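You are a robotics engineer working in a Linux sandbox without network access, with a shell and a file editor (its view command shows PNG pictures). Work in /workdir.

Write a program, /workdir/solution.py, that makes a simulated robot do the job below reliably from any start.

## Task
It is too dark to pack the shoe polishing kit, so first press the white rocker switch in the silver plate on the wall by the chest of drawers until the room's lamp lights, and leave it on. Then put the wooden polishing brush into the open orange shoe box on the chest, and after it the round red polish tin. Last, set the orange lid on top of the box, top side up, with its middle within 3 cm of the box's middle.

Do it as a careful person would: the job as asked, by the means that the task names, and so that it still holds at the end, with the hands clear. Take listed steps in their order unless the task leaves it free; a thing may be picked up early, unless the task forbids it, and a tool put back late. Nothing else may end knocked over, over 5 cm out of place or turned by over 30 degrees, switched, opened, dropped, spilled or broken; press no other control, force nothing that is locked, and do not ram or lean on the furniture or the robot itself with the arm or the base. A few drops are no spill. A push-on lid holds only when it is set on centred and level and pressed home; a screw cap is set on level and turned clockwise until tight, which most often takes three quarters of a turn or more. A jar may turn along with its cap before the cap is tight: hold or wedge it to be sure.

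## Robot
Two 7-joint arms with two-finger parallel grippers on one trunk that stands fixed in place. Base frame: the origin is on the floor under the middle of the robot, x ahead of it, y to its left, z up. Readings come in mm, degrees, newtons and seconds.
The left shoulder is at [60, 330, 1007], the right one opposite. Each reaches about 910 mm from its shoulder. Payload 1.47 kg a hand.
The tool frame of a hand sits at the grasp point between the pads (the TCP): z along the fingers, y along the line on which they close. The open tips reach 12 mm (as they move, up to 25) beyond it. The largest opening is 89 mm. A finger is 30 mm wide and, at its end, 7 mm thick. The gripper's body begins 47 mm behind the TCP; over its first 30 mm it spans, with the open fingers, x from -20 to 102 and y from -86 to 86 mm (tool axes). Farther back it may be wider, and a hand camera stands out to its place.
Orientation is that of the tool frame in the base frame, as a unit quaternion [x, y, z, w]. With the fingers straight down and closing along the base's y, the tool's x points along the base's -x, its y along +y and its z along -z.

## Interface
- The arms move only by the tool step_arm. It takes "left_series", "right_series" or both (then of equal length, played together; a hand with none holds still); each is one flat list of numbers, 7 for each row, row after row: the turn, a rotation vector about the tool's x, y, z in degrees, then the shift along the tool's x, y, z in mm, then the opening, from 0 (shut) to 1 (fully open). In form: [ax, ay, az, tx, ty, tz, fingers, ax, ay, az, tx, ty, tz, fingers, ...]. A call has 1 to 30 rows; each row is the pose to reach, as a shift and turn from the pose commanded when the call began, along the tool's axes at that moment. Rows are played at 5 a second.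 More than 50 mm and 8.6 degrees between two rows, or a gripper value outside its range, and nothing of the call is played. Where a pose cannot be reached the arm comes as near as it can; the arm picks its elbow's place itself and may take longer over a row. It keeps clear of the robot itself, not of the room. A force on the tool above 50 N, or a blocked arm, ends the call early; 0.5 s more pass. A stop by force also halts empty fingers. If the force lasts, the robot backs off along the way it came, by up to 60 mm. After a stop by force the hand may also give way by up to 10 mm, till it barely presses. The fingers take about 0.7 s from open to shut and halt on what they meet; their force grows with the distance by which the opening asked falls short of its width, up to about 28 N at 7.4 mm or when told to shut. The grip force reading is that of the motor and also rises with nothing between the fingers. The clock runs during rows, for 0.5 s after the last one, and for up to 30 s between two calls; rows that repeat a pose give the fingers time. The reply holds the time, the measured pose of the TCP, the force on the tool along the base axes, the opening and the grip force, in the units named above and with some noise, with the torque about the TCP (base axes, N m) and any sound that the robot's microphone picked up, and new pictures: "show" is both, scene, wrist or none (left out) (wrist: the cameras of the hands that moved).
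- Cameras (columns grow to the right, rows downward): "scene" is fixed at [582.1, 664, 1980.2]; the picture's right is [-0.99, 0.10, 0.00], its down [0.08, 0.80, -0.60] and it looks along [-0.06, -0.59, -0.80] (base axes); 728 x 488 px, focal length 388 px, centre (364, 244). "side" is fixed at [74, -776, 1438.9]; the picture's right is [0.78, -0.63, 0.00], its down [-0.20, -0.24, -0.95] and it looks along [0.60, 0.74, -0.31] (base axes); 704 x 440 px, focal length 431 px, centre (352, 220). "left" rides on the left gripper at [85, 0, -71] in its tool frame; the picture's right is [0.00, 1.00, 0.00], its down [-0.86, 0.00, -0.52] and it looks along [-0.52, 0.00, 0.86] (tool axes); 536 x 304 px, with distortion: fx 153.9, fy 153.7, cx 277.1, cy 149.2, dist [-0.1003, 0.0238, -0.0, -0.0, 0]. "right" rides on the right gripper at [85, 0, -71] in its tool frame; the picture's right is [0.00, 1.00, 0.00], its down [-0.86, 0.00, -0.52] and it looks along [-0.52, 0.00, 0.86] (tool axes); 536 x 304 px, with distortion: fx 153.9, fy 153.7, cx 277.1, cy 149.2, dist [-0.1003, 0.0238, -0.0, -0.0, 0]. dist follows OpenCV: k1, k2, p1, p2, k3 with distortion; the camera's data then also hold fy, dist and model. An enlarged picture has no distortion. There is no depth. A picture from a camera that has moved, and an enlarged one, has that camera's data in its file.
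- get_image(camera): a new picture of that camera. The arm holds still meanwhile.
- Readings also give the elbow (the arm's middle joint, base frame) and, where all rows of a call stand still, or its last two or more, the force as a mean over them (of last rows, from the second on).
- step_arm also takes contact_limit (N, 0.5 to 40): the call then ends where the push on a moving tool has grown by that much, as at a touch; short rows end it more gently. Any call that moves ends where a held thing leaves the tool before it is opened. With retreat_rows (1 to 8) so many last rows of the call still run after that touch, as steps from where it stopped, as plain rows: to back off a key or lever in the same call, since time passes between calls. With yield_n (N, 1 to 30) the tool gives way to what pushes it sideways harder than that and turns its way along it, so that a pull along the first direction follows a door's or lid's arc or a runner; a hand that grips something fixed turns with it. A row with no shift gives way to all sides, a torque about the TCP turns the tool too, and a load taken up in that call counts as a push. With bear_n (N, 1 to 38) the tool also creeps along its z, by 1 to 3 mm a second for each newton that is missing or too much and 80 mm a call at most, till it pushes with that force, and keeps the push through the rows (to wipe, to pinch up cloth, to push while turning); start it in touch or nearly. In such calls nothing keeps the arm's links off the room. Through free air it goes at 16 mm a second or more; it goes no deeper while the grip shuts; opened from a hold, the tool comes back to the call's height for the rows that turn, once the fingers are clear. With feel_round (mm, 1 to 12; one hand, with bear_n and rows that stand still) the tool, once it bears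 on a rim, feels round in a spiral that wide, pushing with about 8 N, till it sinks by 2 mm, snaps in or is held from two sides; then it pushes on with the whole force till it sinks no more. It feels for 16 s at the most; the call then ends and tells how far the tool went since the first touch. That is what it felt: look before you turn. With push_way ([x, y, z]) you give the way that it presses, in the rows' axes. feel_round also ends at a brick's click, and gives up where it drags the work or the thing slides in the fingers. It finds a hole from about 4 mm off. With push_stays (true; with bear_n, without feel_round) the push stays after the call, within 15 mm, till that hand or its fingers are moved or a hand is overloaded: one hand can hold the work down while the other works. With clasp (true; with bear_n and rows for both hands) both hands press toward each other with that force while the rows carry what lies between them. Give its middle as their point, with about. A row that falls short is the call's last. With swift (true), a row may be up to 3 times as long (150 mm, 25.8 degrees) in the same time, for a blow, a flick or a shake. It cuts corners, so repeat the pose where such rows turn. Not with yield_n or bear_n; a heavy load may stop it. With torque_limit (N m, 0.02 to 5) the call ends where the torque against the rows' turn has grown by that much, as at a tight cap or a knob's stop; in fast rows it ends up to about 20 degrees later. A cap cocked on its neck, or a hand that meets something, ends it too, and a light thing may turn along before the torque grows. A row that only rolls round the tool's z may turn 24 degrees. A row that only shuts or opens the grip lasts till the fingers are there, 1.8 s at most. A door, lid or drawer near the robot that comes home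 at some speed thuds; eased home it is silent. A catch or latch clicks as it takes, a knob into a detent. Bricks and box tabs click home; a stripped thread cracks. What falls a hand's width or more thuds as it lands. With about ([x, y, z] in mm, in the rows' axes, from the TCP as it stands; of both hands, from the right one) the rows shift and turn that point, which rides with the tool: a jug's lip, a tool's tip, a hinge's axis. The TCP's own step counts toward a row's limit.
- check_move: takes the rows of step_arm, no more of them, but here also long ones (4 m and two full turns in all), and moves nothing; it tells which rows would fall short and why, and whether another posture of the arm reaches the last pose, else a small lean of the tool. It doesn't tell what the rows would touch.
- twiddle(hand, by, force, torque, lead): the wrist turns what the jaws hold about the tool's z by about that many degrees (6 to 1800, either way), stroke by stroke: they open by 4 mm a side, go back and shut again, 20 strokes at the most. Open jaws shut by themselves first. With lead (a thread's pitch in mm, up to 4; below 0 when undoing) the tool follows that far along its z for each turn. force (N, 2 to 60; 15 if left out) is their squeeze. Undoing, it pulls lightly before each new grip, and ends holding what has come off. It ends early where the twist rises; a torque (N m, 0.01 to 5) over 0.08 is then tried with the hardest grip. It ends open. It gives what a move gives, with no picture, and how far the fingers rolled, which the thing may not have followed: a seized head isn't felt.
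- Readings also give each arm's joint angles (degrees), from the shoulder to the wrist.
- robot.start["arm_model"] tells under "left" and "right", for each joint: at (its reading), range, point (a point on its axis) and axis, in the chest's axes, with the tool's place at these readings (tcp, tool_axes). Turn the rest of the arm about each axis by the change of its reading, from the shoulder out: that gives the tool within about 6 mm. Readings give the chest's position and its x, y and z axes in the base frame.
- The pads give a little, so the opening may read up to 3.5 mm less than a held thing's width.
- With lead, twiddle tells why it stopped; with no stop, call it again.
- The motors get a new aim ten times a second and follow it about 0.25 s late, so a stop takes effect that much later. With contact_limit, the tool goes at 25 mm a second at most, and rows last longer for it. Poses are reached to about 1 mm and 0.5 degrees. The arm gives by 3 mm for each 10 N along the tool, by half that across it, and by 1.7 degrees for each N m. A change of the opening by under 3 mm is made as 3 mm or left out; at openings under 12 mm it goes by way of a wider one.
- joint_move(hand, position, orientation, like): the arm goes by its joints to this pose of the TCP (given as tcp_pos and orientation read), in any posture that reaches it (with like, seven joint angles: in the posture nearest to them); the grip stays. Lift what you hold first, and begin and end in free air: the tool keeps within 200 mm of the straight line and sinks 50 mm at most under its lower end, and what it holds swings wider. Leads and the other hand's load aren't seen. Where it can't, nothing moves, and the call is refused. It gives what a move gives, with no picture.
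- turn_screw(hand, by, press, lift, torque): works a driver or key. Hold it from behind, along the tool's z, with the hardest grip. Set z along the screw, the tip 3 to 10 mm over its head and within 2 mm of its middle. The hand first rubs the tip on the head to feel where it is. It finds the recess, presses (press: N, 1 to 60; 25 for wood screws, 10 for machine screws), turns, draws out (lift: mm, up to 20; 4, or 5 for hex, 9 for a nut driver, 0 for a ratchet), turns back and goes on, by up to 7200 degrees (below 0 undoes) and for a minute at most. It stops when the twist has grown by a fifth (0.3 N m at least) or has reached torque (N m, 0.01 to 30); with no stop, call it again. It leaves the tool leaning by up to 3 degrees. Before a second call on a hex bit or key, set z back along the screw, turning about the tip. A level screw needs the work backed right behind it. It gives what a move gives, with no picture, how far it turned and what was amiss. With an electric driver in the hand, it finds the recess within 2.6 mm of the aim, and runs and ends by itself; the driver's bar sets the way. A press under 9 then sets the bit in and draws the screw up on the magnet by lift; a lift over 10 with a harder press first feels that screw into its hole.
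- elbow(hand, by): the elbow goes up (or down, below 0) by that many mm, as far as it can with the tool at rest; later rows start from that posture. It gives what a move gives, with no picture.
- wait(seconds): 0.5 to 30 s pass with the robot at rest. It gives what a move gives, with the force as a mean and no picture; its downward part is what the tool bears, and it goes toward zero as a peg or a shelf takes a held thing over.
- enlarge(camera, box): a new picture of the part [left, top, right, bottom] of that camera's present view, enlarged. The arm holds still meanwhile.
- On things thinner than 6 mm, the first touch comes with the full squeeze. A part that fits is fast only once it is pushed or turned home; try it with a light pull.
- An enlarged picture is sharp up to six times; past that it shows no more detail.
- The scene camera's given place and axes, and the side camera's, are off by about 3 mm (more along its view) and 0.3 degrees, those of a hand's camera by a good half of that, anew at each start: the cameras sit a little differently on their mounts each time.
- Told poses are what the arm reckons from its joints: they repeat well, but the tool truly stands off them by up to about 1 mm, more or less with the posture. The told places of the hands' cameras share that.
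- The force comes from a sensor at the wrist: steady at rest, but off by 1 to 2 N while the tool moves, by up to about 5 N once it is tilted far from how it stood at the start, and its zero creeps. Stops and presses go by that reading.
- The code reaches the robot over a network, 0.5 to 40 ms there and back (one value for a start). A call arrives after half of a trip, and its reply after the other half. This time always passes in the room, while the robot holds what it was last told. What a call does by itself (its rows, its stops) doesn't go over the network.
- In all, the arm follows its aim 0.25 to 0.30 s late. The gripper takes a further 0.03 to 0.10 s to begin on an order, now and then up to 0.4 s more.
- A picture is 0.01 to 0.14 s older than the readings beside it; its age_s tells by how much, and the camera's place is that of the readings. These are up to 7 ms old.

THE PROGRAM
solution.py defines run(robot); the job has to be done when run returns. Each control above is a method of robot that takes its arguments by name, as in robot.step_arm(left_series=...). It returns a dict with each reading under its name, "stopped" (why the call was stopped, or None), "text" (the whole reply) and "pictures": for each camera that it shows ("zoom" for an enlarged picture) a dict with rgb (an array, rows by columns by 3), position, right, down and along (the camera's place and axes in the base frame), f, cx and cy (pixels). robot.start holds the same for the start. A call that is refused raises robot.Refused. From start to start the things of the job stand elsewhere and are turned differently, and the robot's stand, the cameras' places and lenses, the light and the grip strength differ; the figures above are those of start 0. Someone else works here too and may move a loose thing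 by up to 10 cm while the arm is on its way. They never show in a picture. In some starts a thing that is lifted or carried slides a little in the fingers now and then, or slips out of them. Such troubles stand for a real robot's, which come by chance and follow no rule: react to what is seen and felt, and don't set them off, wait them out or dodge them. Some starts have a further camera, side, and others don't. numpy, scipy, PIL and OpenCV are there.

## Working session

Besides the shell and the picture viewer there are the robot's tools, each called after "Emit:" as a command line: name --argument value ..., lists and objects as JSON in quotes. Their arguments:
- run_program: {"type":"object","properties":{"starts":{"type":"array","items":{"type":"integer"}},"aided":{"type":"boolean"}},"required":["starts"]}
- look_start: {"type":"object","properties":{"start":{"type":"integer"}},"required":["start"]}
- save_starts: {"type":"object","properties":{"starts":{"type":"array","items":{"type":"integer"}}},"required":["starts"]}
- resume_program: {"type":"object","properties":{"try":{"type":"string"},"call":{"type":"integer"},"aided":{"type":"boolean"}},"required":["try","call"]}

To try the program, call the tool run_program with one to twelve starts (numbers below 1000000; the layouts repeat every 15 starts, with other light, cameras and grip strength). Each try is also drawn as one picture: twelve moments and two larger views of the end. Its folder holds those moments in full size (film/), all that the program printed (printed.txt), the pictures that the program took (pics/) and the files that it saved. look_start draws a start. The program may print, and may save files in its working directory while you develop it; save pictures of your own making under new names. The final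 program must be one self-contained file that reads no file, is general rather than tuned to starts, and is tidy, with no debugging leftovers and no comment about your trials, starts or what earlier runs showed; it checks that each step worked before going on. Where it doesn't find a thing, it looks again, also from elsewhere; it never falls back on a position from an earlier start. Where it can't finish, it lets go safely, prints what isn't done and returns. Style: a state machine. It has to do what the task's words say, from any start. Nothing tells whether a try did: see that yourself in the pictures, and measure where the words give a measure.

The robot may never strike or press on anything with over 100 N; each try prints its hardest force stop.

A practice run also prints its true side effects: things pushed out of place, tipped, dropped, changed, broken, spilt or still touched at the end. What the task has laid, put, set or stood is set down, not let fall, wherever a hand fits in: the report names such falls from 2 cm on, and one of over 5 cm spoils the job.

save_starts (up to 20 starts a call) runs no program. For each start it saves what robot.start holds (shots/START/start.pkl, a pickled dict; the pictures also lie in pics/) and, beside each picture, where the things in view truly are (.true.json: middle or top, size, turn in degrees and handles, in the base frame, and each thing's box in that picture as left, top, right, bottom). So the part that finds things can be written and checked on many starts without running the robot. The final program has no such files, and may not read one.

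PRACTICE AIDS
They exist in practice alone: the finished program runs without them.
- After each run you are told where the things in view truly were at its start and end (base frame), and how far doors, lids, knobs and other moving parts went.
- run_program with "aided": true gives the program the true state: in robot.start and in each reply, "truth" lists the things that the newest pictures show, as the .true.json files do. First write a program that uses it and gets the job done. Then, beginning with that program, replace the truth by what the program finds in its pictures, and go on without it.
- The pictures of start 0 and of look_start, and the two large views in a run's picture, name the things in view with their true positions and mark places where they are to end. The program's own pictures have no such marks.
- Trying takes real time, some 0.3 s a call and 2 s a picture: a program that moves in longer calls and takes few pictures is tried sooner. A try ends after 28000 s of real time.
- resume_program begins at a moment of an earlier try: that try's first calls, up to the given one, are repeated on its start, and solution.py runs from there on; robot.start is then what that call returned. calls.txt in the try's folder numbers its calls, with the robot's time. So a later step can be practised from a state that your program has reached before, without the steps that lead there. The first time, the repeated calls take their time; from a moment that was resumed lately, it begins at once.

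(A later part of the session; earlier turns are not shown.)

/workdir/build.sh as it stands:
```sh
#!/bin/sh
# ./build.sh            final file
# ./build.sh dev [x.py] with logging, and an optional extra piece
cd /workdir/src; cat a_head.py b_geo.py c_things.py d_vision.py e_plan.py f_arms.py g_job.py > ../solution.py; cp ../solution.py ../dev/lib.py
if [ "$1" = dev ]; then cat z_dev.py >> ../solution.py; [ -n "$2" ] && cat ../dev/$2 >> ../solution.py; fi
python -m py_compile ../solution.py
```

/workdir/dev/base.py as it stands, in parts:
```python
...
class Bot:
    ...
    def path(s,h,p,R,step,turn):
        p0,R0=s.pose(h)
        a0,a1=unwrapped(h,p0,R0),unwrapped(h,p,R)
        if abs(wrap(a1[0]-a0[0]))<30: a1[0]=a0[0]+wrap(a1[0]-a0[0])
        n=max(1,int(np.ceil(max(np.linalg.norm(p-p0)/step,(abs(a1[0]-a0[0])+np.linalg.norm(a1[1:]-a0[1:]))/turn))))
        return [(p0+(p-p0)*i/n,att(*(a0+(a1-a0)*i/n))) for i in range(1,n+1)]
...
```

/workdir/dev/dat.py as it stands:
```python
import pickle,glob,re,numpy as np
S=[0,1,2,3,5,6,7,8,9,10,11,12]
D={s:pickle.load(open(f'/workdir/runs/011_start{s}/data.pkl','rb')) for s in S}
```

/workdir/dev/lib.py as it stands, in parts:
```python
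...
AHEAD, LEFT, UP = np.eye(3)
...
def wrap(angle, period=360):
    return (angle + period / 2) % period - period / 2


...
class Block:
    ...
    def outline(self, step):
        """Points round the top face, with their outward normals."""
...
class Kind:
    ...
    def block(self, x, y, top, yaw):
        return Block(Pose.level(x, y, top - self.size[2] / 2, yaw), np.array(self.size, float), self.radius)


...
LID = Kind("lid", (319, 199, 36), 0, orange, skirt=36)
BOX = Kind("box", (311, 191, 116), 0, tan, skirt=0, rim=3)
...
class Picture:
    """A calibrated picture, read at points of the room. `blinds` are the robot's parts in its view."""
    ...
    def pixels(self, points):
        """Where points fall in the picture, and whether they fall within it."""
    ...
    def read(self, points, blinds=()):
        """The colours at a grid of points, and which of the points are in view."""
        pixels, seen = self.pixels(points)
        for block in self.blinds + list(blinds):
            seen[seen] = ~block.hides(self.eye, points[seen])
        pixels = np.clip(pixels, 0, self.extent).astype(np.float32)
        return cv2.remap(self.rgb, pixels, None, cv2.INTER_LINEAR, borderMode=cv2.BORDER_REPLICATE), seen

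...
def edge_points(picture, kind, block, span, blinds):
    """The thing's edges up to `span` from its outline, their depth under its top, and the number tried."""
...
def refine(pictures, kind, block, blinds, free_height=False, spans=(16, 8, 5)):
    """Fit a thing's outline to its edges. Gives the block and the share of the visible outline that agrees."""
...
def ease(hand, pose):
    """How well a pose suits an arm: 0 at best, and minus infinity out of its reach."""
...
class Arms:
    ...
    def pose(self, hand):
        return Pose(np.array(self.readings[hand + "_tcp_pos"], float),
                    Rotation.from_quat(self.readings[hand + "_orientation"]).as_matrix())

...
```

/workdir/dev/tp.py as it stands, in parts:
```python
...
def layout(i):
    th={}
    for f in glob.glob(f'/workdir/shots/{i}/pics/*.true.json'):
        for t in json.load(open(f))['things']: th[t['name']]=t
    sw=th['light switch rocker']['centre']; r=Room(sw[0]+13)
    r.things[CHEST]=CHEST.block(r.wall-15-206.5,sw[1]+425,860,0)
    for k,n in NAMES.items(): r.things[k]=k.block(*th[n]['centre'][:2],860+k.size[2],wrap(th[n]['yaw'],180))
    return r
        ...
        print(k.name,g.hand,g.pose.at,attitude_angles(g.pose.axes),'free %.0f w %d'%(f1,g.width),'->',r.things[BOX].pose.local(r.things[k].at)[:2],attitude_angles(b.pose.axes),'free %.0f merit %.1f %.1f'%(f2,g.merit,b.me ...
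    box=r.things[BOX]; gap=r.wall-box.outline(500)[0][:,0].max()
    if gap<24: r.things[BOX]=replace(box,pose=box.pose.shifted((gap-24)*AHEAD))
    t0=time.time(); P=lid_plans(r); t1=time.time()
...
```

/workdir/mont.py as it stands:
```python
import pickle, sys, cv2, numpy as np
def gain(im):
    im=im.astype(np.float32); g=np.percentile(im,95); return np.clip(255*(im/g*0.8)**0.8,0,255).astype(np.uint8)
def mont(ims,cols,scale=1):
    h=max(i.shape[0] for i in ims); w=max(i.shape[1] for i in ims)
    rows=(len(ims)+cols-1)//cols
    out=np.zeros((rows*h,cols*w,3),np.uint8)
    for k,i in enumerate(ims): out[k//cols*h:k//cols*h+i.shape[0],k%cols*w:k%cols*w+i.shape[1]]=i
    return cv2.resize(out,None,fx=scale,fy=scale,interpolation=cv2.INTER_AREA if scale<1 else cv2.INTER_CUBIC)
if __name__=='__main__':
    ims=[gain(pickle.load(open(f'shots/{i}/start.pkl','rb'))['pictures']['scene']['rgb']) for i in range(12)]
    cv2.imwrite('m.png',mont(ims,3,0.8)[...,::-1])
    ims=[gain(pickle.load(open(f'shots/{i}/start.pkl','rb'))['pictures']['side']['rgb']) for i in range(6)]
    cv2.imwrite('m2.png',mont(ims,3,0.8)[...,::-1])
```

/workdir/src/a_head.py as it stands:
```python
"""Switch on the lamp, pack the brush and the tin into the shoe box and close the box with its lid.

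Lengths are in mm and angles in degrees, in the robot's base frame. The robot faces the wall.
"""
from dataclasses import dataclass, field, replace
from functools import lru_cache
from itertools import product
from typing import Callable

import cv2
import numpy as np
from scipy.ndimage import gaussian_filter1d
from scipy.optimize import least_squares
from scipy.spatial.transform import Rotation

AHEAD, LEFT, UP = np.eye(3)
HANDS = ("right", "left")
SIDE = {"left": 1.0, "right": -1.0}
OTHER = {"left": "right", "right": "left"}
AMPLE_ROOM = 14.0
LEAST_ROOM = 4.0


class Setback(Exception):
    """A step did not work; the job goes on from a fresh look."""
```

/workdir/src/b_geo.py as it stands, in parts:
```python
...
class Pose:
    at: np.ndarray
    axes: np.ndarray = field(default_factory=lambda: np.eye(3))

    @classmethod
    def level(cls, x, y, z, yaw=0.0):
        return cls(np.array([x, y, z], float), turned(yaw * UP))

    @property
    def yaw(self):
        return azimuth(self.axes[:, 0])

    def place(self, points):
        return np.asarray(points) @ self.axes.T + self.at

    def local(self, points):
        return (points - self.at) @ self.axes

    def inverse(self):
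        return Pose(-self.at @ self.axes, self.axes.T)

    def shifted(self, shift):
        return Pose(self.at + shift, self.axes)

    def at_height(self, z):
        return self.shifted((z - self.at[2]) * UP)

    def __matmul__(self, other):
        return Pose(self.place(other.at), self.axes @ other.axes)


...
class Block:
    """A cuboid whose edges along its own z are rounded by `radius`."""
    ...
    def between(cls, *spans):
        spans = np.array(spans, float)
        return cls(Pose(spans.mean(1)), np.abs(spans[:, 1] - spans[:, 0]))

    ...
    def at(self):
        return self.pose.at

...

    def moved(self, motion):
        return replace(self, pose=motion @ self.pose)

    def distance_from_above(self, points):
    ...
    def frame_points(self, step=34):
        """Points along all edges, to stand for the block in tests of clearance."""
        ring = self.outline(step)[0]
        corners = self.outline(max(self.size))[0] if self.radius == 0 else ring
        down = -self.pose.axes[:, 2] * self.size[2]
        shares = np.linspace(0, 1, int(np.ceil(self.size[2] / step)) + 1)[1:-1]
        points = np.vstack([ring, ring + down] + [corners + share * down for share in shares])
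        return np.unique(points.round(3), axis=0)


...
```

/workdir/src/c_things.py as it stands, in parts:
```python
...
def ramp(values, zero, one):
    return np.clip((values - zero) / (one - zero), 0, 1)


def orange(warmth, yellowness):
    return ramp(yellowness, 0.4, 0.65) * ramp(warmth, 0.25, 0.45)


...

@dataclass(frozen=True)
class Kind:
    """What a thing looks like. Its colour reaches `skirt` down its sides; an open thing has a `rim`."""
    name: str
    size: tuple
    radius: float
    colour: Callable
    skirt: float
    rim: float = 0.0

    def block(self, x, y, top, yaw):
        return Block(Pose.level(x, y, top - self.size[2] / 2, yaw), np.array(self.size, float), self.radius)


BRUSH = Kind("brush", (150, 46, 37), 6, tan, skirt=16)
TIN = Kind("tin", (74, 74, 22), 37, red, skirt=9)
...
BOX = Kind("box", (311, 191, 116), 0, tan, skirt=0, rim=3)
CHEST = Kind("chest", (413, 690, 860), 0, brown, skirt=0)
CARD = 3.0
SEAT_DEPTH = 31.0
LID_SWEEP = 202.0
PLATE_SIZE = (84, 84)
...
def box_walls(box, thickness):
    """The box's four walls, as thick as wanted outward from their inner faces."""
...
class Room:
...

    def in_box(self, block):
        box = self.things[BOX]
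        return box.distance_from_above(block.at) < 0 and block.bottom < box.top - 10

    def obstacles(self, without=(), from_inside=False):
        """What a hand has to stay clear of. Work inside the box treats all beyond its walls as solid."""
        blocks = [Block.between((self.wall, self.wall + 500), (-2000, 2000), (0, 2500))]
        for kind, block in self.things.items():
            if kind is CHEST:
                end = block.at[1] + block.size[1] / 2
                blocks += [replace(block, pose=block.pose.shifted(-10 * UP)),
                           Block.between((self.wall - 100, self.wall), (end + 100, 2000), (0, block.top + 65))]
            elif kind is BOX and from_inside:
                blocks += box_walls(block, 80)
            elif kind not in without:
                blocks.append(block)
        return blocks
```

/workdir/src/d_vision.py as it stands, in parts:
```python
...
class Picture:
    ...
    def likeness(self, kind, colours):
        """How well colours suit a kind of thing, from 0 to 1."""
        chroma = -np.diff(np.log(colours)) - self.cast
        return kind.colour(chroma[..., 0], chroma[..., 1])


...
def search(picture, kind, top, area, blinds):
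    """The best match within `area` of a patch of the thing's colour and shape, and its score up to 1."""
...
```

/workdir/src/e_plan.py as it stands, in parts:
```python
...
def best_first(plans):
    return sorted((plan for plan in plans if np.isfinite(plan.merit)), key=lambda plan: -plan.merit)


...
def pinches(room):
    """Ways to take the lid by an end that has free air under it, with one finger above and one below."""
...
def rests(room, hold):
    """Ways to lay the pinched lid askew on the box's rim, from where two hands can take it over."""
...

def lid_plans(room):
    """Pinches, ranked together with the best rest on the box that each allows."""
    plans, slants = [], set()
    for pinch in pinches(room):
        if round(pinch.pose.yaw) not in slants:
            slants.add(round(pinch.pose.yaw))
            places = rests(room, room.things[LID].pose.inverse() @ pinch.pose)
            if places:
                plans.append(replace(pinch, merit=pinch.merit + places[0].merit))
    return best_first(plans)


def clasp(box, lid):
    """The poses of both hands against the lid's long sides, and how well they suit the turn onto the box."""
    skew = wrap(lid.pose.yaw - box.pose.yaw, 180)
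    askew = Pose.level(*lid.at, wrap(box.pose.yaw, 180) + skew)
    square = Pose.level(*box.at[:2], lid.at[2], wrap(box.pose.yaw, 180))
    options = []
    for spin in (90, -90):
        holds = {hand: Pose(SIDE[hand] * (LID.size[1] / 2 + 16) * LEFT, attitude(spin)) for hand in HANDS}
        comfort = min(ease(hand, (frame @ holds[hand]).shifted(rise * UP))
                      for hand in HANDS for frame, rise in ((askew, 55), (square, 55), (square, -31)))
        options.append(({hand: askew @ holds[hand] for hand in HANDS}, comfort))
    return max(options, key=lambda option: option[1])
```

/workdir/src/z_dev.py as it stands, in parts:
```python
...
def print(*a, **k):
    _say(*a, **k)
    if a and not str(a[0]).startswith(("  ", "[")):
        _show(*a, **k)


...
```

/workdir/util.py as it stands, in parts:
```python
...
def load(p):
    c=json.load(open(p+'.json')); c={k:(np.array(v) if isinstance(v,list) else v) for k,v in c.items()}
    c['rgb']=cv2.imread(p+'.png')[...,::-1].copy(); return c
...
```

```bash
cd /workdir && cat util.py; ls runs/016_start1/pics | tr '\n' ' '; cat mm.py
```

```text
import json,cv2,numpy as np,pickle
def load(p):
    c=json.load(open(p+'.json')); c={k:(np.array(v) if isinstance(v,list) else v) for k,v in c.items()}
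    c['rgb']=cv2.imread(p+'.png')[...,::-1].copy(); return c
def ray(c,u,v):
    x,y=(u-c['cx'])/c['f'],(v-c['cy'])/c.get('fy',c['f'])
    if 'dist' in c:
        xd,yd=x,y
        for _ in range(30):
            r2=x*x+y*y; f=1+c['dist'][0]*r2+c['dist'][1]*r2*r2; x,y=xd/f,yd/f
    return c['along']+x*c['right']+y*c['down']
def hit(c,u,v,ax,val):
    d=ray(c,u,v); return c['position']+d*(val-c['position'][ax])/d[ax]
def tri(obs):
    A=np.zeros((3,3)); b=np.zeros(3)
    for c,u,v in obs:
        d=ray(c,u,v); d/=np.linalg.norm(d); M=np.eye(3)-np.outer(d,d); A+=M; b+=M@c['position']
    return np.linalg.solve(A,b).round()
def proj(c,P):
    d=np.atleast_2d(P)-c['position']; z=d@c['along']; x,y=d@c['right']/z,d@c['down']/z
    if 'dist' in c:
        r2=x*x+y*y; f=1+c['dist'][0]*r2+c['dist'][1]*r2*r2; x*=f;y*=f
    return np.stack([c['cx']+c['f']*x,c['cy']+c.get('fy',c['f'])*y],-1)
000_left.json 000_left.png 000_right.json 000_right.png 000_scene.json 000_scene.png 000_side.json 000_side.png 008_right.json 008_right.png 009_zoom.json 009_zoom.png 013_right.json 013_right.png 014_zoom.json 014_zoom.png 015_right.json 015_right.png 023_right.json 023_right.png 027_right.json 027_right.png 028_zoom.json 028_zoom.png 031_right.json 031_right.png 032_zoom.json 032_zoom.png 035_left.json 035_left.png 036_zoom.json 036_zoom.png 039_right.json 039_right.png 040_zoom.json 040_zoom.png 042_right.json 042_right.png 043_zoom.json 043_zoom.png 051_right.json 051_right.png 052_zoom.json 052_zoom.png 053_left.json 053_left.png 054_zoom.json 054_zoom.png 058_right.json 058_right.png 059_zoom.json 059_zoom.png 068_left.json 068_left.png 069_zoom.json 069_zoom.png 078_right.json 078_right.png 079_zoom.json 079_zoom.png 082_left.json 082_left.png 083_zoom.json 083_zoom.png 086_right.json 086_right.png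 087_zoom.json 087_zoom.png 094_right.json 094_right.png 095_zoom.json 095_zoom.png 096_left.json 096_left.png 097_zoom.json 097_zoom.png 104_right.json 104_right.png 105_zoom.json 105_zoom.png 106_left.json 106_left.png 107_zoom.json 107_zoom.png 111_right.json 111_right.png 112_zoom.json 112_zoom.png 121_left.json 121_left.png 122_zoom.json 122_zoom.png 126_left.json 126_left.png 127_zoom.json 127_zoom.png 135_right.json 135_right.png 136_zoom.json 136_zoom.png 140_left.json 140_left.png 141_zoom.json 141_zoom.png 153_right.json 153_right.png 154_zoom.json 154_zoom.png 161_left.json 161_left.png 162_zoom.json 162_zoom.png 184_right.json 184_right.png 185_zoom.json 185_zoom.png 186_right.json 186_right.png 187_zoom.json 187_zoom.png 208_right.json 208_right.png 209_zoom.json 209_zoom.png import sys,cv2,numpy as np
from mont import mont,gain
out,cols,scale=sys.argv[1],int(sys.argv[2]),float(sys.argv[3])
ims=[]
for f in sys.argv[4:]:
    im=cv2.imread(f)
    if np.percentile(im,90)<110: im=gain(im)
    im=im.copy(); cv2.putText(im,'/'.join(f.split('/')[-3::2]),(4,14),0,0.45,(255,0,255),1)
    ims.append(im)
cv2.imwrite(out,mont(ims,cols,scale))
```

```bash
cd /workdir && cat > dev/vv.py <<'EOF'
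import sys; sys.path.insert(0,'dev'); sys.path.insert(0,'.')
from lib import *
from util import load
np.set_printoptions(suppress=True,precision=1,linewidth=200)
def pics(run,n,hand):
    full=Picture(load(f'runs/{run}/pics/{n:03d}_{hand}'))
    import os
    z=f'runs/{run}/pics/{n+1:03d}_zoom'
    return full,(Picture(load(z),cast=full.cast) if os.path.exists(z+'.png') else full)
def draw(pic,kind,block,blinds=(),span=8):
    im=np.clip(pic.rgb-6,0,255).astype(np.uint8)[...,::-1].copy()
    for p in pic.pixels(block.outline(6)[0])[0]: cv2.circle(im,tuple(int(round(v)) for v in p),0,(255,255,0),-1)
    pts=edge_points(pic,kind,block,span,list(blinds))[0]
    if len(pts):
        for p in pic.pixels(pts)[0]: cv2.circle(im,tuple(int(round(v)) for v in p),1,(255,0,255),-1)
    return im
EOF
cat > /tmp/t.py <<'EOF'
exec(open('dev/vv.py').read())
from mont import mont
ims=[]
for n,h in ((53,'left'),(96,'left'),(68,'left'),(78,'right')):
    f,z=pics('016_start1',n,h)
    b,a=refine([z],BOX,BOX.block(474,6,976,15),[]); print(b.at,b.pose.yaw,a)
    b,a=refine([z],BOX,BOX.block(467,13,976,13),[]); print(b.at,b.pose.yaw,a)
    ims.append(draw(z,BOX,b))
cv2.imwrite('/tmp/m.png',mont(ims,4,1))
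EOF
python /tmp/t.py
```

```text
[472.2  11.2 918. ] 13.404679879933092 0.4852941176470588
[472.2  11.2 918. ] 13.405165657681394 0.4852941176470588
[473.5   4.6 918. ] 13.381626762168867 0.4852941176470588
[473.5   4.6 918. ] 13.382755490741596 0.4852941176470588
[472.  11. 918.] 13.441297495227792 0.47794117647058826
[472.  11. 918.] 13.440863575359794 0.47794117647058826
[468.   16.5 918. ] 13.217181868721868 0.9117647058823529
[468.   16.5 918. ] 13.215574154992161 0.9191176470588235
```

View /tmp/m.png

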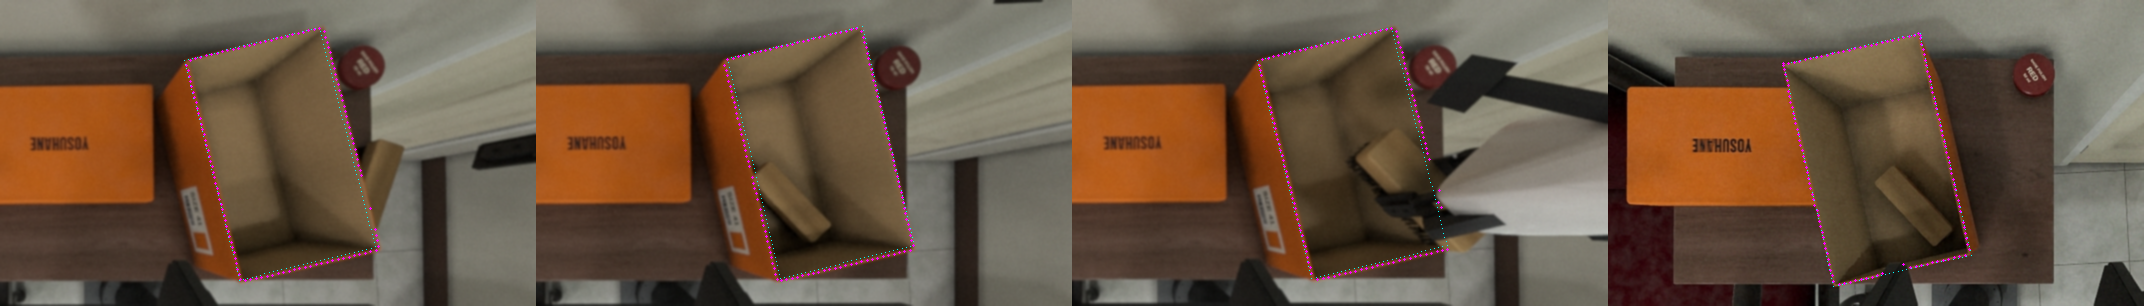

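```bash
cd /workdir && cat dev/tv.py | head -60; cat > /tmp/t.py <<'EOF'
exec(open('dev/vv.py').read())
T={0:(622,30,0,622,320),1:(467,16,13,512,320),2:(631,80,0,631,370),3:(635,86,-1,598,370),4:(536,80,0,536,370),5:(541,14,-3,550,320)}
import glob,os
for s,(x,y,yaw,lx,ly) in T.items():
    run=f'016_start{s}'
    L=sorted(int(os.path.basename(f)[:3]) for f in glob.glob(f'runs/{run}/pics/*_left.png'))[1:]
    R=sorted(int(os.path.basename(f)[:3]) for f in glob.glob(f'runs/{run}/pics/*_right.png'))[1:]
    for h,n,kind,blk in (('left',L[0],LID,LID.block(lx,ly,896,90)),('left',L[1],BOX,BOX.block(x,y,976,yaw)),('right',R[5],BOX,BOX.block(x,y,976,yaw))):
        f,z=pics(run,n,h)
        bl=[BOX.block(x,y,976,yaw)] if kind is LID else []
        b,a=refine([z],kind,blk,bl); b2,a2=refine([z],kind,blk,bl,True)
        print(s,h,kind.name,(b.at-blk.at),round(a,2),'| free',(b2.at-blk.at),round(a2,2))
EOF
python /tmp/t.py
```

```text
import sys,time; sys.path.insert(0,'dev')
from dat import *
from lib import *
np.set_printoptions(suppress=True,precision=1,linewidth=200)
NAMES={BOX:'shoe box',LID:'box lid',BRUSH:'black polishing brush',TIN:'sealed shoe polish tin'}
def pic(d,raw=None):
    if raw is not None: return Picture(d,raw.blinds,raw.cast)
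    cam=Pose(np.array(d['position']),np.column_stack([d['right'],d['down'],d['along']]))
    tool=cam@CAMERA_MOUNT.inverse()
    bl=gripper_blocks(89); bl=bl[:1]+bl[6:]
    return Picture(d,[b.moved(tool) for b in bl])
def err(b,t): return np.array([*(b.at-t['centre']),wrap(b.pose.yaw-t['yaw'],180)])
if __name__=='__main__':
  for s in S:
    T=D[s]['T']; wall=T['light switch rocker']['centre'][0]+13
    area=Block.between((wall-450,wall),(-400,600),(0,1))
    p=pic(D[s]['over']); blinds=[]
    print('==',s)
    for k,key in ((BOX,'box'),(LID,'lid'),(BRUSH,'brush'),(TIN,'tin')):
        t0=time.time()
        b,sc=search(p,k,860+k.size[2],area,blinds); t1=time.time()
        b2,q=refine([p],k,b,blinds)
        r=pic(D[s][key]); z=pic(D[s][key+'_z'],r)
        b3,q3=refine([r],k,b2,blinds); b4,q4=refine([z],k,b2,blinds); b5,q5=refine([z],k,b2,blinds,True)
        print('%5s %.2f'%(k.name,sc),err(b,T[NAMES[k]]),err(b2,T[NAMES[k]]),'%.2f'%q,'|',err(b3,T[NAMES[k]]),'%.2f'%q3,err(b4,T[NAMES[k]]),'%.2f'%q4,err(b5,T[NAMES[k]]),'%.2fs'%(t1-t0))
        if k is BOX: blinds=[b4]
0 left lid [-2.1  0.3 -0. ] 0.98 | free [-0.8  0.5 -3.5] 0.99
0 left box [0.4 2.4 0. ] 0.93 | free [0.1 2.9 0.7] 0.94
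0 right box [ 0.8 -1.4 -0. ] 0.8 | free [ 0.7 -0.4 -2.9] 0.94
1 left lid [ 1.9 -5.2  0. ] 0.99 | free [ 1.6 -5.2  1.1] 0.99
1 left box [ 5.2 -4.8  0. ] 0.49 | free [ 0.9 -1.3  7. ] 0.85
1 right box [0.8 0.5 0. ] 0.93 | free [ 0.1 -0.1  1.7] 0.91
2 left lid [-2.9  1.5 -0. ] 0.99 | free [-2.6  1.5 -0.8] 0.99
2 left box [-2.4  1.9  0. ] 0.92 | free [-2.5  2.   0.2] 0.91
2 right box [ 1.  -3.3 -0. ] 0.94 | free [ 2.5 -2.5 -1.7] 0.96
3 left lid [ 0.3 -0.8 -0. ] 0.99 | free [ 1.2 -0.9 -3. ] 0.99
3 left box [0.8 0.4 0. ] 0.96 | free [0.4 1.1 0.8] 0.94
3 right box [ 0.3 -1.2  0. ] 0.82 | free [-1.7 -2.2  3.2] 0.96
4 left lid [0.7 0.6 0. ] 1.0 | free [0.6 0.6 0.8] 1.0
4 left box [1.5 0.4 0. ] 0.95 | free [1.1 1.9 2.2] 0.94
4 right box [ 0.7 -1.2  0. ] 0.88 | free [ 0.4 -1.5  0.7] 0.88
5 left lid [-2.2 -1.4 -0. ] 0.98 | free [-1.2 -1.4 -3.3] 0.99
5 left box [-2.4  1.1 -0. ] 0.9 | free [-2.5 -0.3 -1.7] 0.9
5 right box [ 2.6 -1.9  0. ] 0.96 | free [ 1.8 -2.3  2. ] 0.95
```

```bash
cd /workdir && python - <<'EOF'
import re
p='src/c_things.py'; s=open(p).read()
a=s.index('def orange'); b=s.index('@dataclass(frozen=True)\nclass Kind')
s=s[:a]+'''def orange(warmth, yellowness, _lightness):
    return ramp(yellowness, 0.4, 0.65) * ramp(warmth, 0.25, 0.45)


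def tan(warmth, yellowness, _lightness):
    return ramp(yellowness - 0.55 * warmth, 0.0, 0.09) * ramp(warmth, 0.05, 0.12) * ramp(warmth, 0.42, 0.3)


def red(warmth, yellowness, _lightness):
    return ramp(warmth - yellowness, 0.3, 0.55)


def brown(warmth, yellowness, _lightness):
    return ramp(warmth, 0.08, 0.18) * ramp(warmth, 0.55, 0.4) * ramp(yellowness - 0.55 * warmth, 0.06, -0.01)


def lighter_than_around(_warmth, _yellowness, lightness):
    return ramp(lightness - cv2.blur(lightness, (21, 21)), -0.08, 0.08)


'''+s[b:]
s=s.replace('''CARD = 3.0
SEAT_DEPTH = 31.0
''','''BRUSH_ON_CARD = replace(BRUSH, colour=lighter_than_around, skirt=0)
BOX_FROM_OUTSIDE = replace(BOX, colour=orange, skirt=BOX.size[2], rim=0)
CARD = 3.0
SEATED_RISE = 5.0
''')
open(p,'w').write(s)
p='src/d_vision.py'; s=open(p).read()
s=s.replace('''        chroma = -np.diff(np.log(colours)) - self.cast
        return kind.colour(chroma[..., 0], chroma[..., 1])''','''        logs = np.log(colours)
        chroma = -np.diff(logs) - self.cast
        return kind.colour(chroma[..., 0], chroma[..., 1], logs[..., 0])''')
open(p,'w').write(s)
EOF
./build.sh; cat > /tmp/t.py <<'EOF'
exec(open('dev/vv.py').read())
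T={0:(622,30,0),1:(467,16,13),2:(631,80,0),3:(635,86,-1),4:(536,80,0),5:(541,14,-3)}
import glob,os
from mont import mont
ims=[]
for s,(x,y,yaw) in T.items():
    run=f'016_start{s}'; box=BOX.block(x,y,976,yaw)
    R=sorted(int(os.path.basename(f)[:3]) for f in glob.glob(f'runs/{run}/pics/*_right.png'))[1:]
    for n in R[5:]:
        f,z=pics(run,n,'right')
        if abs(f.eye[2]-1300)>5 or abs(f.eye[1]-y+170)>50: continue
        bl=box_walls(box,CARD)
        b,sc=search(f,BRUSH_ON_CARD,900,replace(box,size=box.size-46),bl)
        b2,a=refine([z],BRUSH_ON_CARD,b,bl)
        t,ts=search(f,TIN,885,replace(box,size=box.size-46),bl)
        print(s,n,b.at,round(b.pose.yaw),round(sc,2),b2.at,round(b2.pose.yaw),round(a,2),'tin',t.at,round(ts,2))
        if len(ims)<20 and z.extent[0]==536: ims.append(draw(z,BRUSH_ON_CARD,b2,bl))
cv2.imwrite('/tmp/m.png',mont(ims,4,0.8))
EOF
python /tmp/t.py
```

```text
0 31 [525.5   2.5 881.5] -85 0.37 [517.6  15.7 881.5] -69 0.34 tin [492.5 -36.5 874. ] 0.11
0 39 [522.5  53.5 881.5] -90 0.41 [511.2  45.4 881.5] -99 0.39 tin [495.5 -36.5 874. ] 0.14
0 41 [522.5  53.5 881.5] -90 0.43 [522.5  53.5 881.5] -90 0.0 tin [495.5 -36.5 874. ] 0.14
0 104 [558.5  23.5 881.5] 40 0.74 [554.2  16.6 881.5] 41 0.94 tin [495.5 -36.5 874. ] 0.14
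0 112 [558.5  23.5 881.5] 40 0.68 [558.5  23.5 881.5] 40 0.0 tin [495.5 -36.5 874. ] 0.14
0 164 [558.5  23.5 881.5] 40 0.75 [553.8  16.2 881.5] 41 0.91 tin [495.5 -36.5 874. ] 0.14
0 172 [558.5  23.5 881.5] 40 0.7 [558.5  23.5 881.5] 40 0.0 tin [495.5 -36.5 874. ] 0.14
0 205 [558.5  23.5 881.5] 40 0.73 [554.2  16.6 881.5] 41 0.93 tin [699.5  65.5 874. ] 0.67
0 255 [633.5 101.5 881.5] 0 0.37 [639.4 100.2 881.5] 0 0.51 tin [495.5 -36.5 874. ] 0.14
1 31 [372.6 -27.4 881.5] -80 0.4 [358.4 -34.8 881.5] -76 0.35 tin [354.6 -81.4 874. ] 0.09
1 39 [369.6  11.6 881.5] -85 0.4 [365.1  -0.1 881.5] -93 0.4 tin [354.6 -78.4 874. ] 0.13
1 42 [369.6  11.6 881.5] -85 0.38 [369.6  11.6 881.5] -85 0.0 tin [354.6 -78.4 874. ] 0.13
1 78 [411.6  -3.4 881.5] 45 0.79 [410.8  -4.7 881.5] 44 1.0 tin [354.6 -75.4 874. ] 0.13
1 86 [411.6  -3.4 881.5] 45 0.81 [411.6  -3.4 881.5] 45 0.0 tin [354.6 -78.4 874. ] 0.13
1 135 [411.6  -3.4 881.5] 45 0.83 [411.1  -4.4 881.5] 43 1.0 tin [525.6  53.6 874. ] 0.73
1 153 [411.6  -3.4 881.5] 45 0.89 [411.   -4.  881.5] 43 1.0 tin [525.6  53.6 874. ] 0.75
1 208 [510.6  20.6 881.5] 15 0.33 [511.2  18.8 881.5] 13 0.3 tin [354.6 -78.4 874. ] 0.13
2 31 [537.5 106.5 881.5] -90 0.4 [547.3 104.9 881.5] -91 0.23 tin [507.5  13.5 874. ] 0.17
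2 39 [534.5 100.5 881.5] -90 0.38 [534.5 100.5 881.5] -90 0.0 tin [507.5  13.5 874. ] 0.13
2 41 [534.5 100.5 881.5] -90 0.37 [534.5 100.5 881.5] -90 0.0 tin [507.5  13.5 874. ] 0.13
2 79 [570.5  79.5 881.5] 40 0.81 [567.8  77.5 881.5] 40 1.0 tin [507.5  13.5 874. ] 0.13
2 87 [570.5  79.5 881.5] 40 0.8 [570.5  79.5 881.5] 40 0.0 tin [507.5  13.5 874. ] 0.13
2 122 [570.5  79.5 881.5] 40 0.81 [567.5  77.9 881.5] 40 1.0 tin [699.5  94.5 874. ] 0.68
2 133 [558.5  79.5 881.5] 40 0.79 [556.5  77.9 881.5] 40 1.0 tin [690.5  91.5 874. ] 0.72
2 153 [558.5  79.5 881.5] 40 0.89 [556.7  78.1 881.5] 40 1.0 tin [690.5  91.5 874. ] 0.73
2 173 [558.5  79.5 881.5] 40 0.89 [556.4  78.  881.5] 40 1.0 tin [690.5  94.5 874. ] 0.73
2 193 [558.5  79.5 881.5] 40 0.89 [556.4  78.1 881.5] 40 0.99 tin [690.5  91.5 874. ] 0.72
2 213 [558.5  79.5 881.5] 40 0.88 [556.3  78.1 881.5] 40 0.99 tin [690.5  91.5 874. ] 0.73
2 232 [558.5  79.5 881.5] 40 0.89 [556.4  78.1 881.5] 40 0.98 tin [690.5  91.5 874. ] 0.72
3 31 [537.3 119.2 881.5] -90 0.38 [546.  145.7 881.5] -91 0.34 tin [513.3  17.2 874. ] 0.18
3 39 [534.3 113.2 881.5] -90 0.32 [534.3 113.2 881.5] -90 0.0 tin [513.3  17.2 874. ] 0.15
3 42 [534.3 113.2 881.5] -90 0.31 [534.3 113.2 881.5] -90 0.0 tin [513.3  17.2 874. ] 0.15
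3 105 [696.3  86.2 881.5] 0 0.87 [699.4  84.2 881.5] -1 1.0 tin [510.3  20.2 874. ] 0.15
3 113 [699.3  83.2 881.5] 0 0.87 [699.3  83.2 881.5] 0 0.0 tin [513.3  17.2 874. ] 0.14
3 156 [699.3  83.2 881.5] 0 0.85 [699.   83.9 881.5] -1 0.98 tin [573.3  77.2 874. ] 0.38
3 168 [684.3  83.2 881.5] 0 0.86 [684.1  82.8 881.5] -1 0.96 tin [558.3  77.2 874. ] 0.36
3 187 [684.3  83.2 881.5] 0 0.86 [684.7  83.  881.5] -1 1.0 tin [558.3  77.2 874. ] 0.67
3 207 [684.3  83.2 881.5] 0 0.86 [684.7  83.  881.5] -1 0.99 tin [558.3  77.2 874. ] 0.68
3 227 [684.3  83.2 881.5] 0 0.85 [684.7  83.  881.5] -1 1.0 tin [558.3  77.2 874. ] 0.67
3 246 [684.3  83.2 881.5] 0 0.85 [684.7  82.9 881.5] -1 1.0 tin [558.3  77.2 874. ] 0.68
3 266 [684.3  83.2 881.5] 0 0.85 [684.7  83.  881.5] -1 1.0 tin [558.3  77.2 874. ] 0.67
4 31 [439.5 106.5 881.5] -90 0.45 [449.2 114.4 881.5] -98 0.23 tin [439.5  10.5 874. ] 0.12
4 39 [436.5 100.5 881.5] -90 0.42 [431.4  89.4 881.5] -90 0.18 tin [439.5  10.5 874. ] 0.09
4 41 [436.5 100.5 881.5] -90 0.41 [436.5 100.5 881.5] -90 0.0 tin [439.5  10.5 874. ] 0.09
4 78 [448.5  82.5 881.5] -70 0.76 [449.6  77.2 881.5] -70 0.92 tin [439.5  10.5 874. ] 0.09
4 86 [448.5  79.5 881.5] -70 0.73 [448.5  79.5 881.5] -70 0.0 tin [439.5  10.5 874. ] 0.09
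4 120 [448.5  82.5 881.5] -70 0.73 [449.6  77.6 881.5] -70 0.94 tin [610.5  94.5 874. ] 0.64
4 174 [565.5 151.5 881.5] 0 0.34 [558.7 150.9 881.5] 0 0.49 tin [439.5  10.5 874. ] 0.09
5 31 [443.9  -5.3 881.5] -90 0.45 [457.3   6.8 881.5] -93 0.39 tin [407.9 -47.3 874. ] 0.1
5 39 [446.9  42.7 881.5] 85 0.47 [446.9  42.7 881.5] 85 0.0 tin [407.9 -44.3 874. ] 0.14
5 42 [446.9  42.7 881.5] 85 0.46 [446.9  42.7 881.5] 85 0.0 tin [407.9 -44.3 874. ] 0.14
5 79 [476.9   9.7 881.5] 35 0.68 [476.5   7.7 881.5] 36 0.97 tin [407.9 -47.3 874. ] 0.14
5 87 [479.9  12.7 881.5] 35 0.68 [479.9  12.7 881.5] 35 0.0 tin [407.9 -47.3 874. ] 0.14
5 121 [476.9   9.7 881.5] 35 0.74 [476.3   7.4 881.5] 36 0.99 tin [611.9  27.7 874. ] 0.74
5 173 [572.9  84.7 881.5] -5 0.35 [572.9  84.1 881.5] -4 0.49 tin [407.9 -47.3 874. ] 0.14
```

```bash
cd /workdir && cp -r src src_v1 && python - <<'EOF'
p='src/a_head.py'; s=open(p).read()
s=s.replace("from dataclasses","from collections import Counter\nfrom dataclasses")
open(p,'w').write(s)

p='src/c_things.py'; s=open(p).read()
s=s.replace('''    """What a thing looks like. Its colour reaches `skirt` down its sides; an open thing has a `rim`."""''',
'''    """What a thing looks like. Its colour reaches `skirt` down its sides; an open thing has a `rim`.

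    A sighting counts from a quality of `least_quality` on.
    """''')
s=s.replace('''    rim: float = 0.0

''','''    rim: float = 0.0
    least_quality: float = 0.27

''')
s=s.replace('brown, skirt=0)','brown, skirt=0, least_quality=0.15)')
s=s.replace('colour=lighter_than_around, skirt=0)','colour=lighter_than_around, skirt=0, least_quality=0.42)')
s=s.replace('''    def in_box(self, block):''','''    @property
    def chest_end(self):
        """The y of the chest's left end, beyond which a bench stands at the wall."""
        return self.things[CHEST].at[1] + CHEST.size[1] / 2

    def wall_gap(self, block):
        return self.wall - block.corners[:, 0].max()

    def in_box(self, block):''')
s=s.replace('''                end = block.at[1] + block.size[1] / 2
                blocks += [replace(block, pose=block.pose.shifted(-10 * UP)),
                           Block.between((self.wall - 100, self.wall), (end + 100, 2000), (0, block.top + 65))]
''','''                backrest = Block.between((self.wall - 148, self.wall), (self.chest_end + 105, 2000), (0, 940))
                blocks += [block.shifted(-10 * UP), backrest]
''')
open(p,'w').write(s)

p='src/b_geo.py'; s=open(p).read()
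s=s.replace('''    def moved(self, motion):
        return replace(self, pose=motion @ self.pose)
''','''    @property
    def corners(self):
        """The corners of the top face."""
        return self.pose.place(self.size / 2 * list(product((1, -1), (1, -1), [1])))

    def moved(self, motion):
        return replace(self, pose=motion @ self.pose)

    def shifted(self, shift):
        return replace(self, pose=self.pose.shifted(shift))

    def widened(self, margin):
        return replace(self, size=self.size + [2 * margin, 2 * margin, 0])
''')
s=s.replace('''        corners = self.outline(max(self.size))[0] if self.radius == 0 else ring
''','''        corners = self.corners if self.radius == 0 else ring
''')
s=s.replace('''    def __matmul__(self, other):''','''    def is_near(self, other, distance, angle):
        miss = self.inverse() @ other
        return np.linalg.norm(miss.at) < distance and np.trace(miss.axes) > 1 + 2 * np.cos(np.radians(angle))

    def __matmul__(self, other):''')
open(p,'w').write(s)

p='src/e_plan.py'; s=open(p).read()
a=s.index('def lid_plans'); b=s.index('def clasp(')
s=s[:a]+'''def lid_plans(room):
    """Pinches, ranked together with the best rest on the box that each allows."""
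    plans, tried = [], set()
    for pinch in pinches(room):
        hold = room.things[LID].pose.inverse() @ pinch.pose
        manner = round(hold.yaw), round(hold.at[1])
        if manner not in tried and len(plans) < 12:
            tried.add(manner)
            plans += [replace(pinch, merit=pinch.merit + rest.merit) for rest in rests(room, hold)[:1]]
    return best_first(plans)


'''+s[b:]
open(p,'w').write(s)
EOF
sed -i 's/box.outline(500)\[0\]/box.corners/' dev/tp.py; sed -i 's/if gap<24: r.things\[BOX\]=replace(box,pose=box.pose.shifted((gap-24)/if gap<20: r.things[BOX]=replace(box,pose=box.pose.shifted((gap-26)/' dev/tp.py; ./build.sh; python dev/tp.py | grep -E "==|lid" | paste - -
```

```text
== 0	lid gap 22 [-158.  -75.    2.] dir 50 -> skew 35 [-45.  -0.  76.] clasp -4.2 -55 merit 22.9 2.0 1.5s
== 1	lid gap 59 [-158.  -75.    2.] dir 30 -> skew 30 [ 0.  0. 76.] clasp -1.1 -47 merit 30.9 9.6 1.7s
== 2	lid gap 12 [-158.  -75.    2.] dir 30 -> skew 25 [-45.  -0.  76.] clasp -4.1 115 merit 20.6 -0.8 1.4s
== 3	lid gap 7 [-158.  -75.    2.] dir 30 -> skew 25 [-45.  -0.  76.] clasp -4.1 114 merit 21.5 0.2 1.4s
== 4	lid gap 108 [-158.  -45.    2.] dir 20 -> skew 45 [-45.   0.  76.] clasp -2.4 -45 merit 26.9 4.9 2.0s
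== 5	lid gap 48 [-158.  -60.    2.] dir 30 -> skew 50 [-15.   0.  76.] clasp -2.1 -43 merit 27.4 6.1 1.9s
== 6	lid gap 30 [-158.  -60.    2.] dir 50 -> skew 35 [-45.  -0.  76.] clasp -3.5 -55 merit 23.2 2.3 1.5s
== 7	lid gap 120 [-158.  -15.    2.] dir 10 -> skew 55 [-15.   0.  76.] clasp -2.0 -35 merit 27.8 5.5 2.0s
== 8	lid gap 122 [-158.    0.    2.] dir 10 -> skew -75 [ 0.  0. 76.] clasp -1.5 15 merit 27.2 5.0 2.0s
== 9	lid gap 34 [-158.  -75.    2.] dir 30 -> skew 25 [-45.  -0.  76.] clasp -3.6 115 merit 21.4 0.0 1.7s
== 10	lid gap 8 [-158.  -75.    2.] dir 40 -> skew 25 [-45.  -0.  76.] clasp -3.1 115 merit 23.4 2.3 1.4s
== 11	lid gap 26 [-158.  -75.    2.] dir 30 -> skew 25 [-30.  -0.  76.] clasp -2.2 -65 merit 24.2 2.9 1.6s
== 12	lid gap 96 [-158.  -60.    2.] dir 10 -> skew 55 [ 0.  0. 76.] clasp -2.1 -35 merit 28.2 6.0 2.1s
== 13	lid gap -0 [-158.  -90.    2.] dir 60 -> skew 35 [-30.   0.  76.] clasp -2.5 -55 merit 26.4 6.6 1.5s
== 14	lid gap 57 [-158.  -75.    2.] dir 40 -> skew 50 [ 0.  0. 76.] clasp -3.2 -51 merit 26.6 5.5 1.6s
```

```bash
cd /workdir && cat > /tmp/t.py <<'EOF'
import sys; sys.path.insert(0,'dev')
from tp import *
for i in (2,3,9):
    r=layout(i); box=r.things[BOX]; gap=r.wall_gap(box)
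    if gap<20: r.things[BOX]=box.shifted((gap-26)*AHEAD)
    seen=set(); print('==',i, r.things[BOX].at, r.things[LID].at)
    out=[]
    for p in pinches(r):
        hold=r.things[LID].pose.inverse()@p.pose
        m=round(p.pose.yaw),round(hold.at[1])
        if m in seen: continue
        seen.add(m)
        R=rests(r,hold)
        if R:
            L=R[0].pose@hold.inverse()
            out.append((round(p.merit+R[0].merit,1),m,round(p.merit,1),round(R[0].merit,1),round(wrap(L.yaw,180)),R[0].pose.at.round().tolist(),round(R[0].pose.yaw),round(ease('left',R[0].pose),1)))
        else: out.append((-99,m,round(p.merit,1)))
    out.sort(reverse=True)
    for o in out[:8]: print(o)
    print([o[1] for o in out if o[0]==-99])
EOF
python /tmp/t.py
```

```text
== 2 [618.  80. 918.] [631. 370. 878.]
(np.float64(20.6), (30, -75), np.float64(21.4), np.float64(-0.8), 25, [461.0, -55.0, 996.0], 145, np.float64(-5.4))
(np.float64(19.0), (30, -90), np.float64(20.7), np.float64(-1.7), 25, [468.0, -68.0, 996.0], 145, np.float64(-5.4))
(np.float64(17.0), (60, -90), np.float64(19.8), np.float64(-2.8), 35, [665.0, 244.0, 996.0], 5, np.float64(-0.1))
(np.float64(17.0), (50, -45), np.float64(20.9), np.float64(-3.9), 45, [667.0, 223.0, 996.0], 5, np.float64(-0.1))
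(np.float64(17.0), (50, -60), np.float64(20.9), np.float64(-3.9), 45, [656.0, 234.0, 996.0], 5, np.float64(-0.1))
(np.float64(17.0), (50, -75), np.float64(20.9), np.float64(-3.9), 45, [646.0, 244.0, 996.0], 5, np.float64(-0.1))
(np.float64(16.7), (50, -90), np.float64(20.5), np.float64(-3.9), 45, [635.0, 255.0, 996.0], 5, np.float64(-0.1))
(np.float64(16.7), (40, -75), np.float64(21.1), np.float64(-4.4), 50, [631.0, 249.0, 996.0], 0, np.float64(-0.2))
[]
== 3 [616.  86. 918.] [598. 370. 878.]
(np.float64(21.5), (30, -75), np.float64(21.4), np.float64(0.2), 24, [457.0, -47.0, 996.0], 144, np.float64(-5.5))
(np.float64(20.3), (30, -90), np.float64(20.7), np.float64(-0.4), 24, [464.0, -60.0, 996.0], 144, np.float64(-5.5))
(np.float64(17.0), (50, -60), np.float64(20.8), np.float64(-3.9), 44, [657.0, 239.0, 996.0], 4, np.float64(-0.1))
(np.float64(17.0), (50, -75), np.float64(20.8), np.float64(-3.9), 44, [647.0, 249.0, 996.0], 4, np.float64(-0.1))
(np.float64(16.7), (40, -75), np.float64(21.1), np.float64(-4.4), 49, [633.0, 254.0, 996.0], -1, np.float64(-0.2))
(np.float64(16.6), (50, -90), np.float64(20.5), np.float64(-3.9), 44, [637.0, 260.0, 996.0], 4, np.float64(-0.1))
(np.float64(16.5), (60, -60), np.float64(19.8), np.float64(-3.3), 39, [670.0, 232.0, 996.0], 9, np.float64(-0.1))
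(np.float64(16.5), (60, -75), np.float64(19.8), np.float64(-3.3), 39, [661.0, 243.0, 996.0], 9, np.float64(-0.1))
[]
== 9 [610.  80. 918.] [610. 370. 878.]
(np.float64(24.4), (60, -90), np.float64(19.8), np.float64(4.5), 30, [656.0, 237.0, 996.0], 0, np.float64(-0.1))
(np.float64(22.6), (60, -60), np.float64(19.8), np.float64(2.8), 30, [671.0, 211.0, 996.0], 0, np.float64(-0.1))
(np.float64(21.4), (30, -75), np.float64(21.4), np.float64(0.0), 25, [454.0, -55.0, 996.0], 145, np.float64(-5.3))
(np.float64(20.9), (20, -75), np.float64(22.0), np.float64(-1.1), 30, [466.0, -64.0, 996.0], 140, np.float64(-5.8))
(np.float64(20.5), (60, -75), np.float64(19.8), np.float64(0.7), 30, [664.0, 224.0, 996.0], 0, np.float64(-0.1))
(np.float64(19.8), (30, -90), np.float64(20.7), np.float64(-0.9), 25, [460.0, -68.0, 996.0], 145, np.float64(-5.3))
(np.float64(19.4), (20, -90), np.float64(21.0), np.float64(-1.5), 30, [474.0, -77.0, 996.0], 140, np.float64(-5.8))
(np.float64(17.6), (50, -60), np.float64(20.9), np.float64(-3.3), 45, [664.0, 234.0, 996.0], 5, np.float64(-0.1))
[]
```

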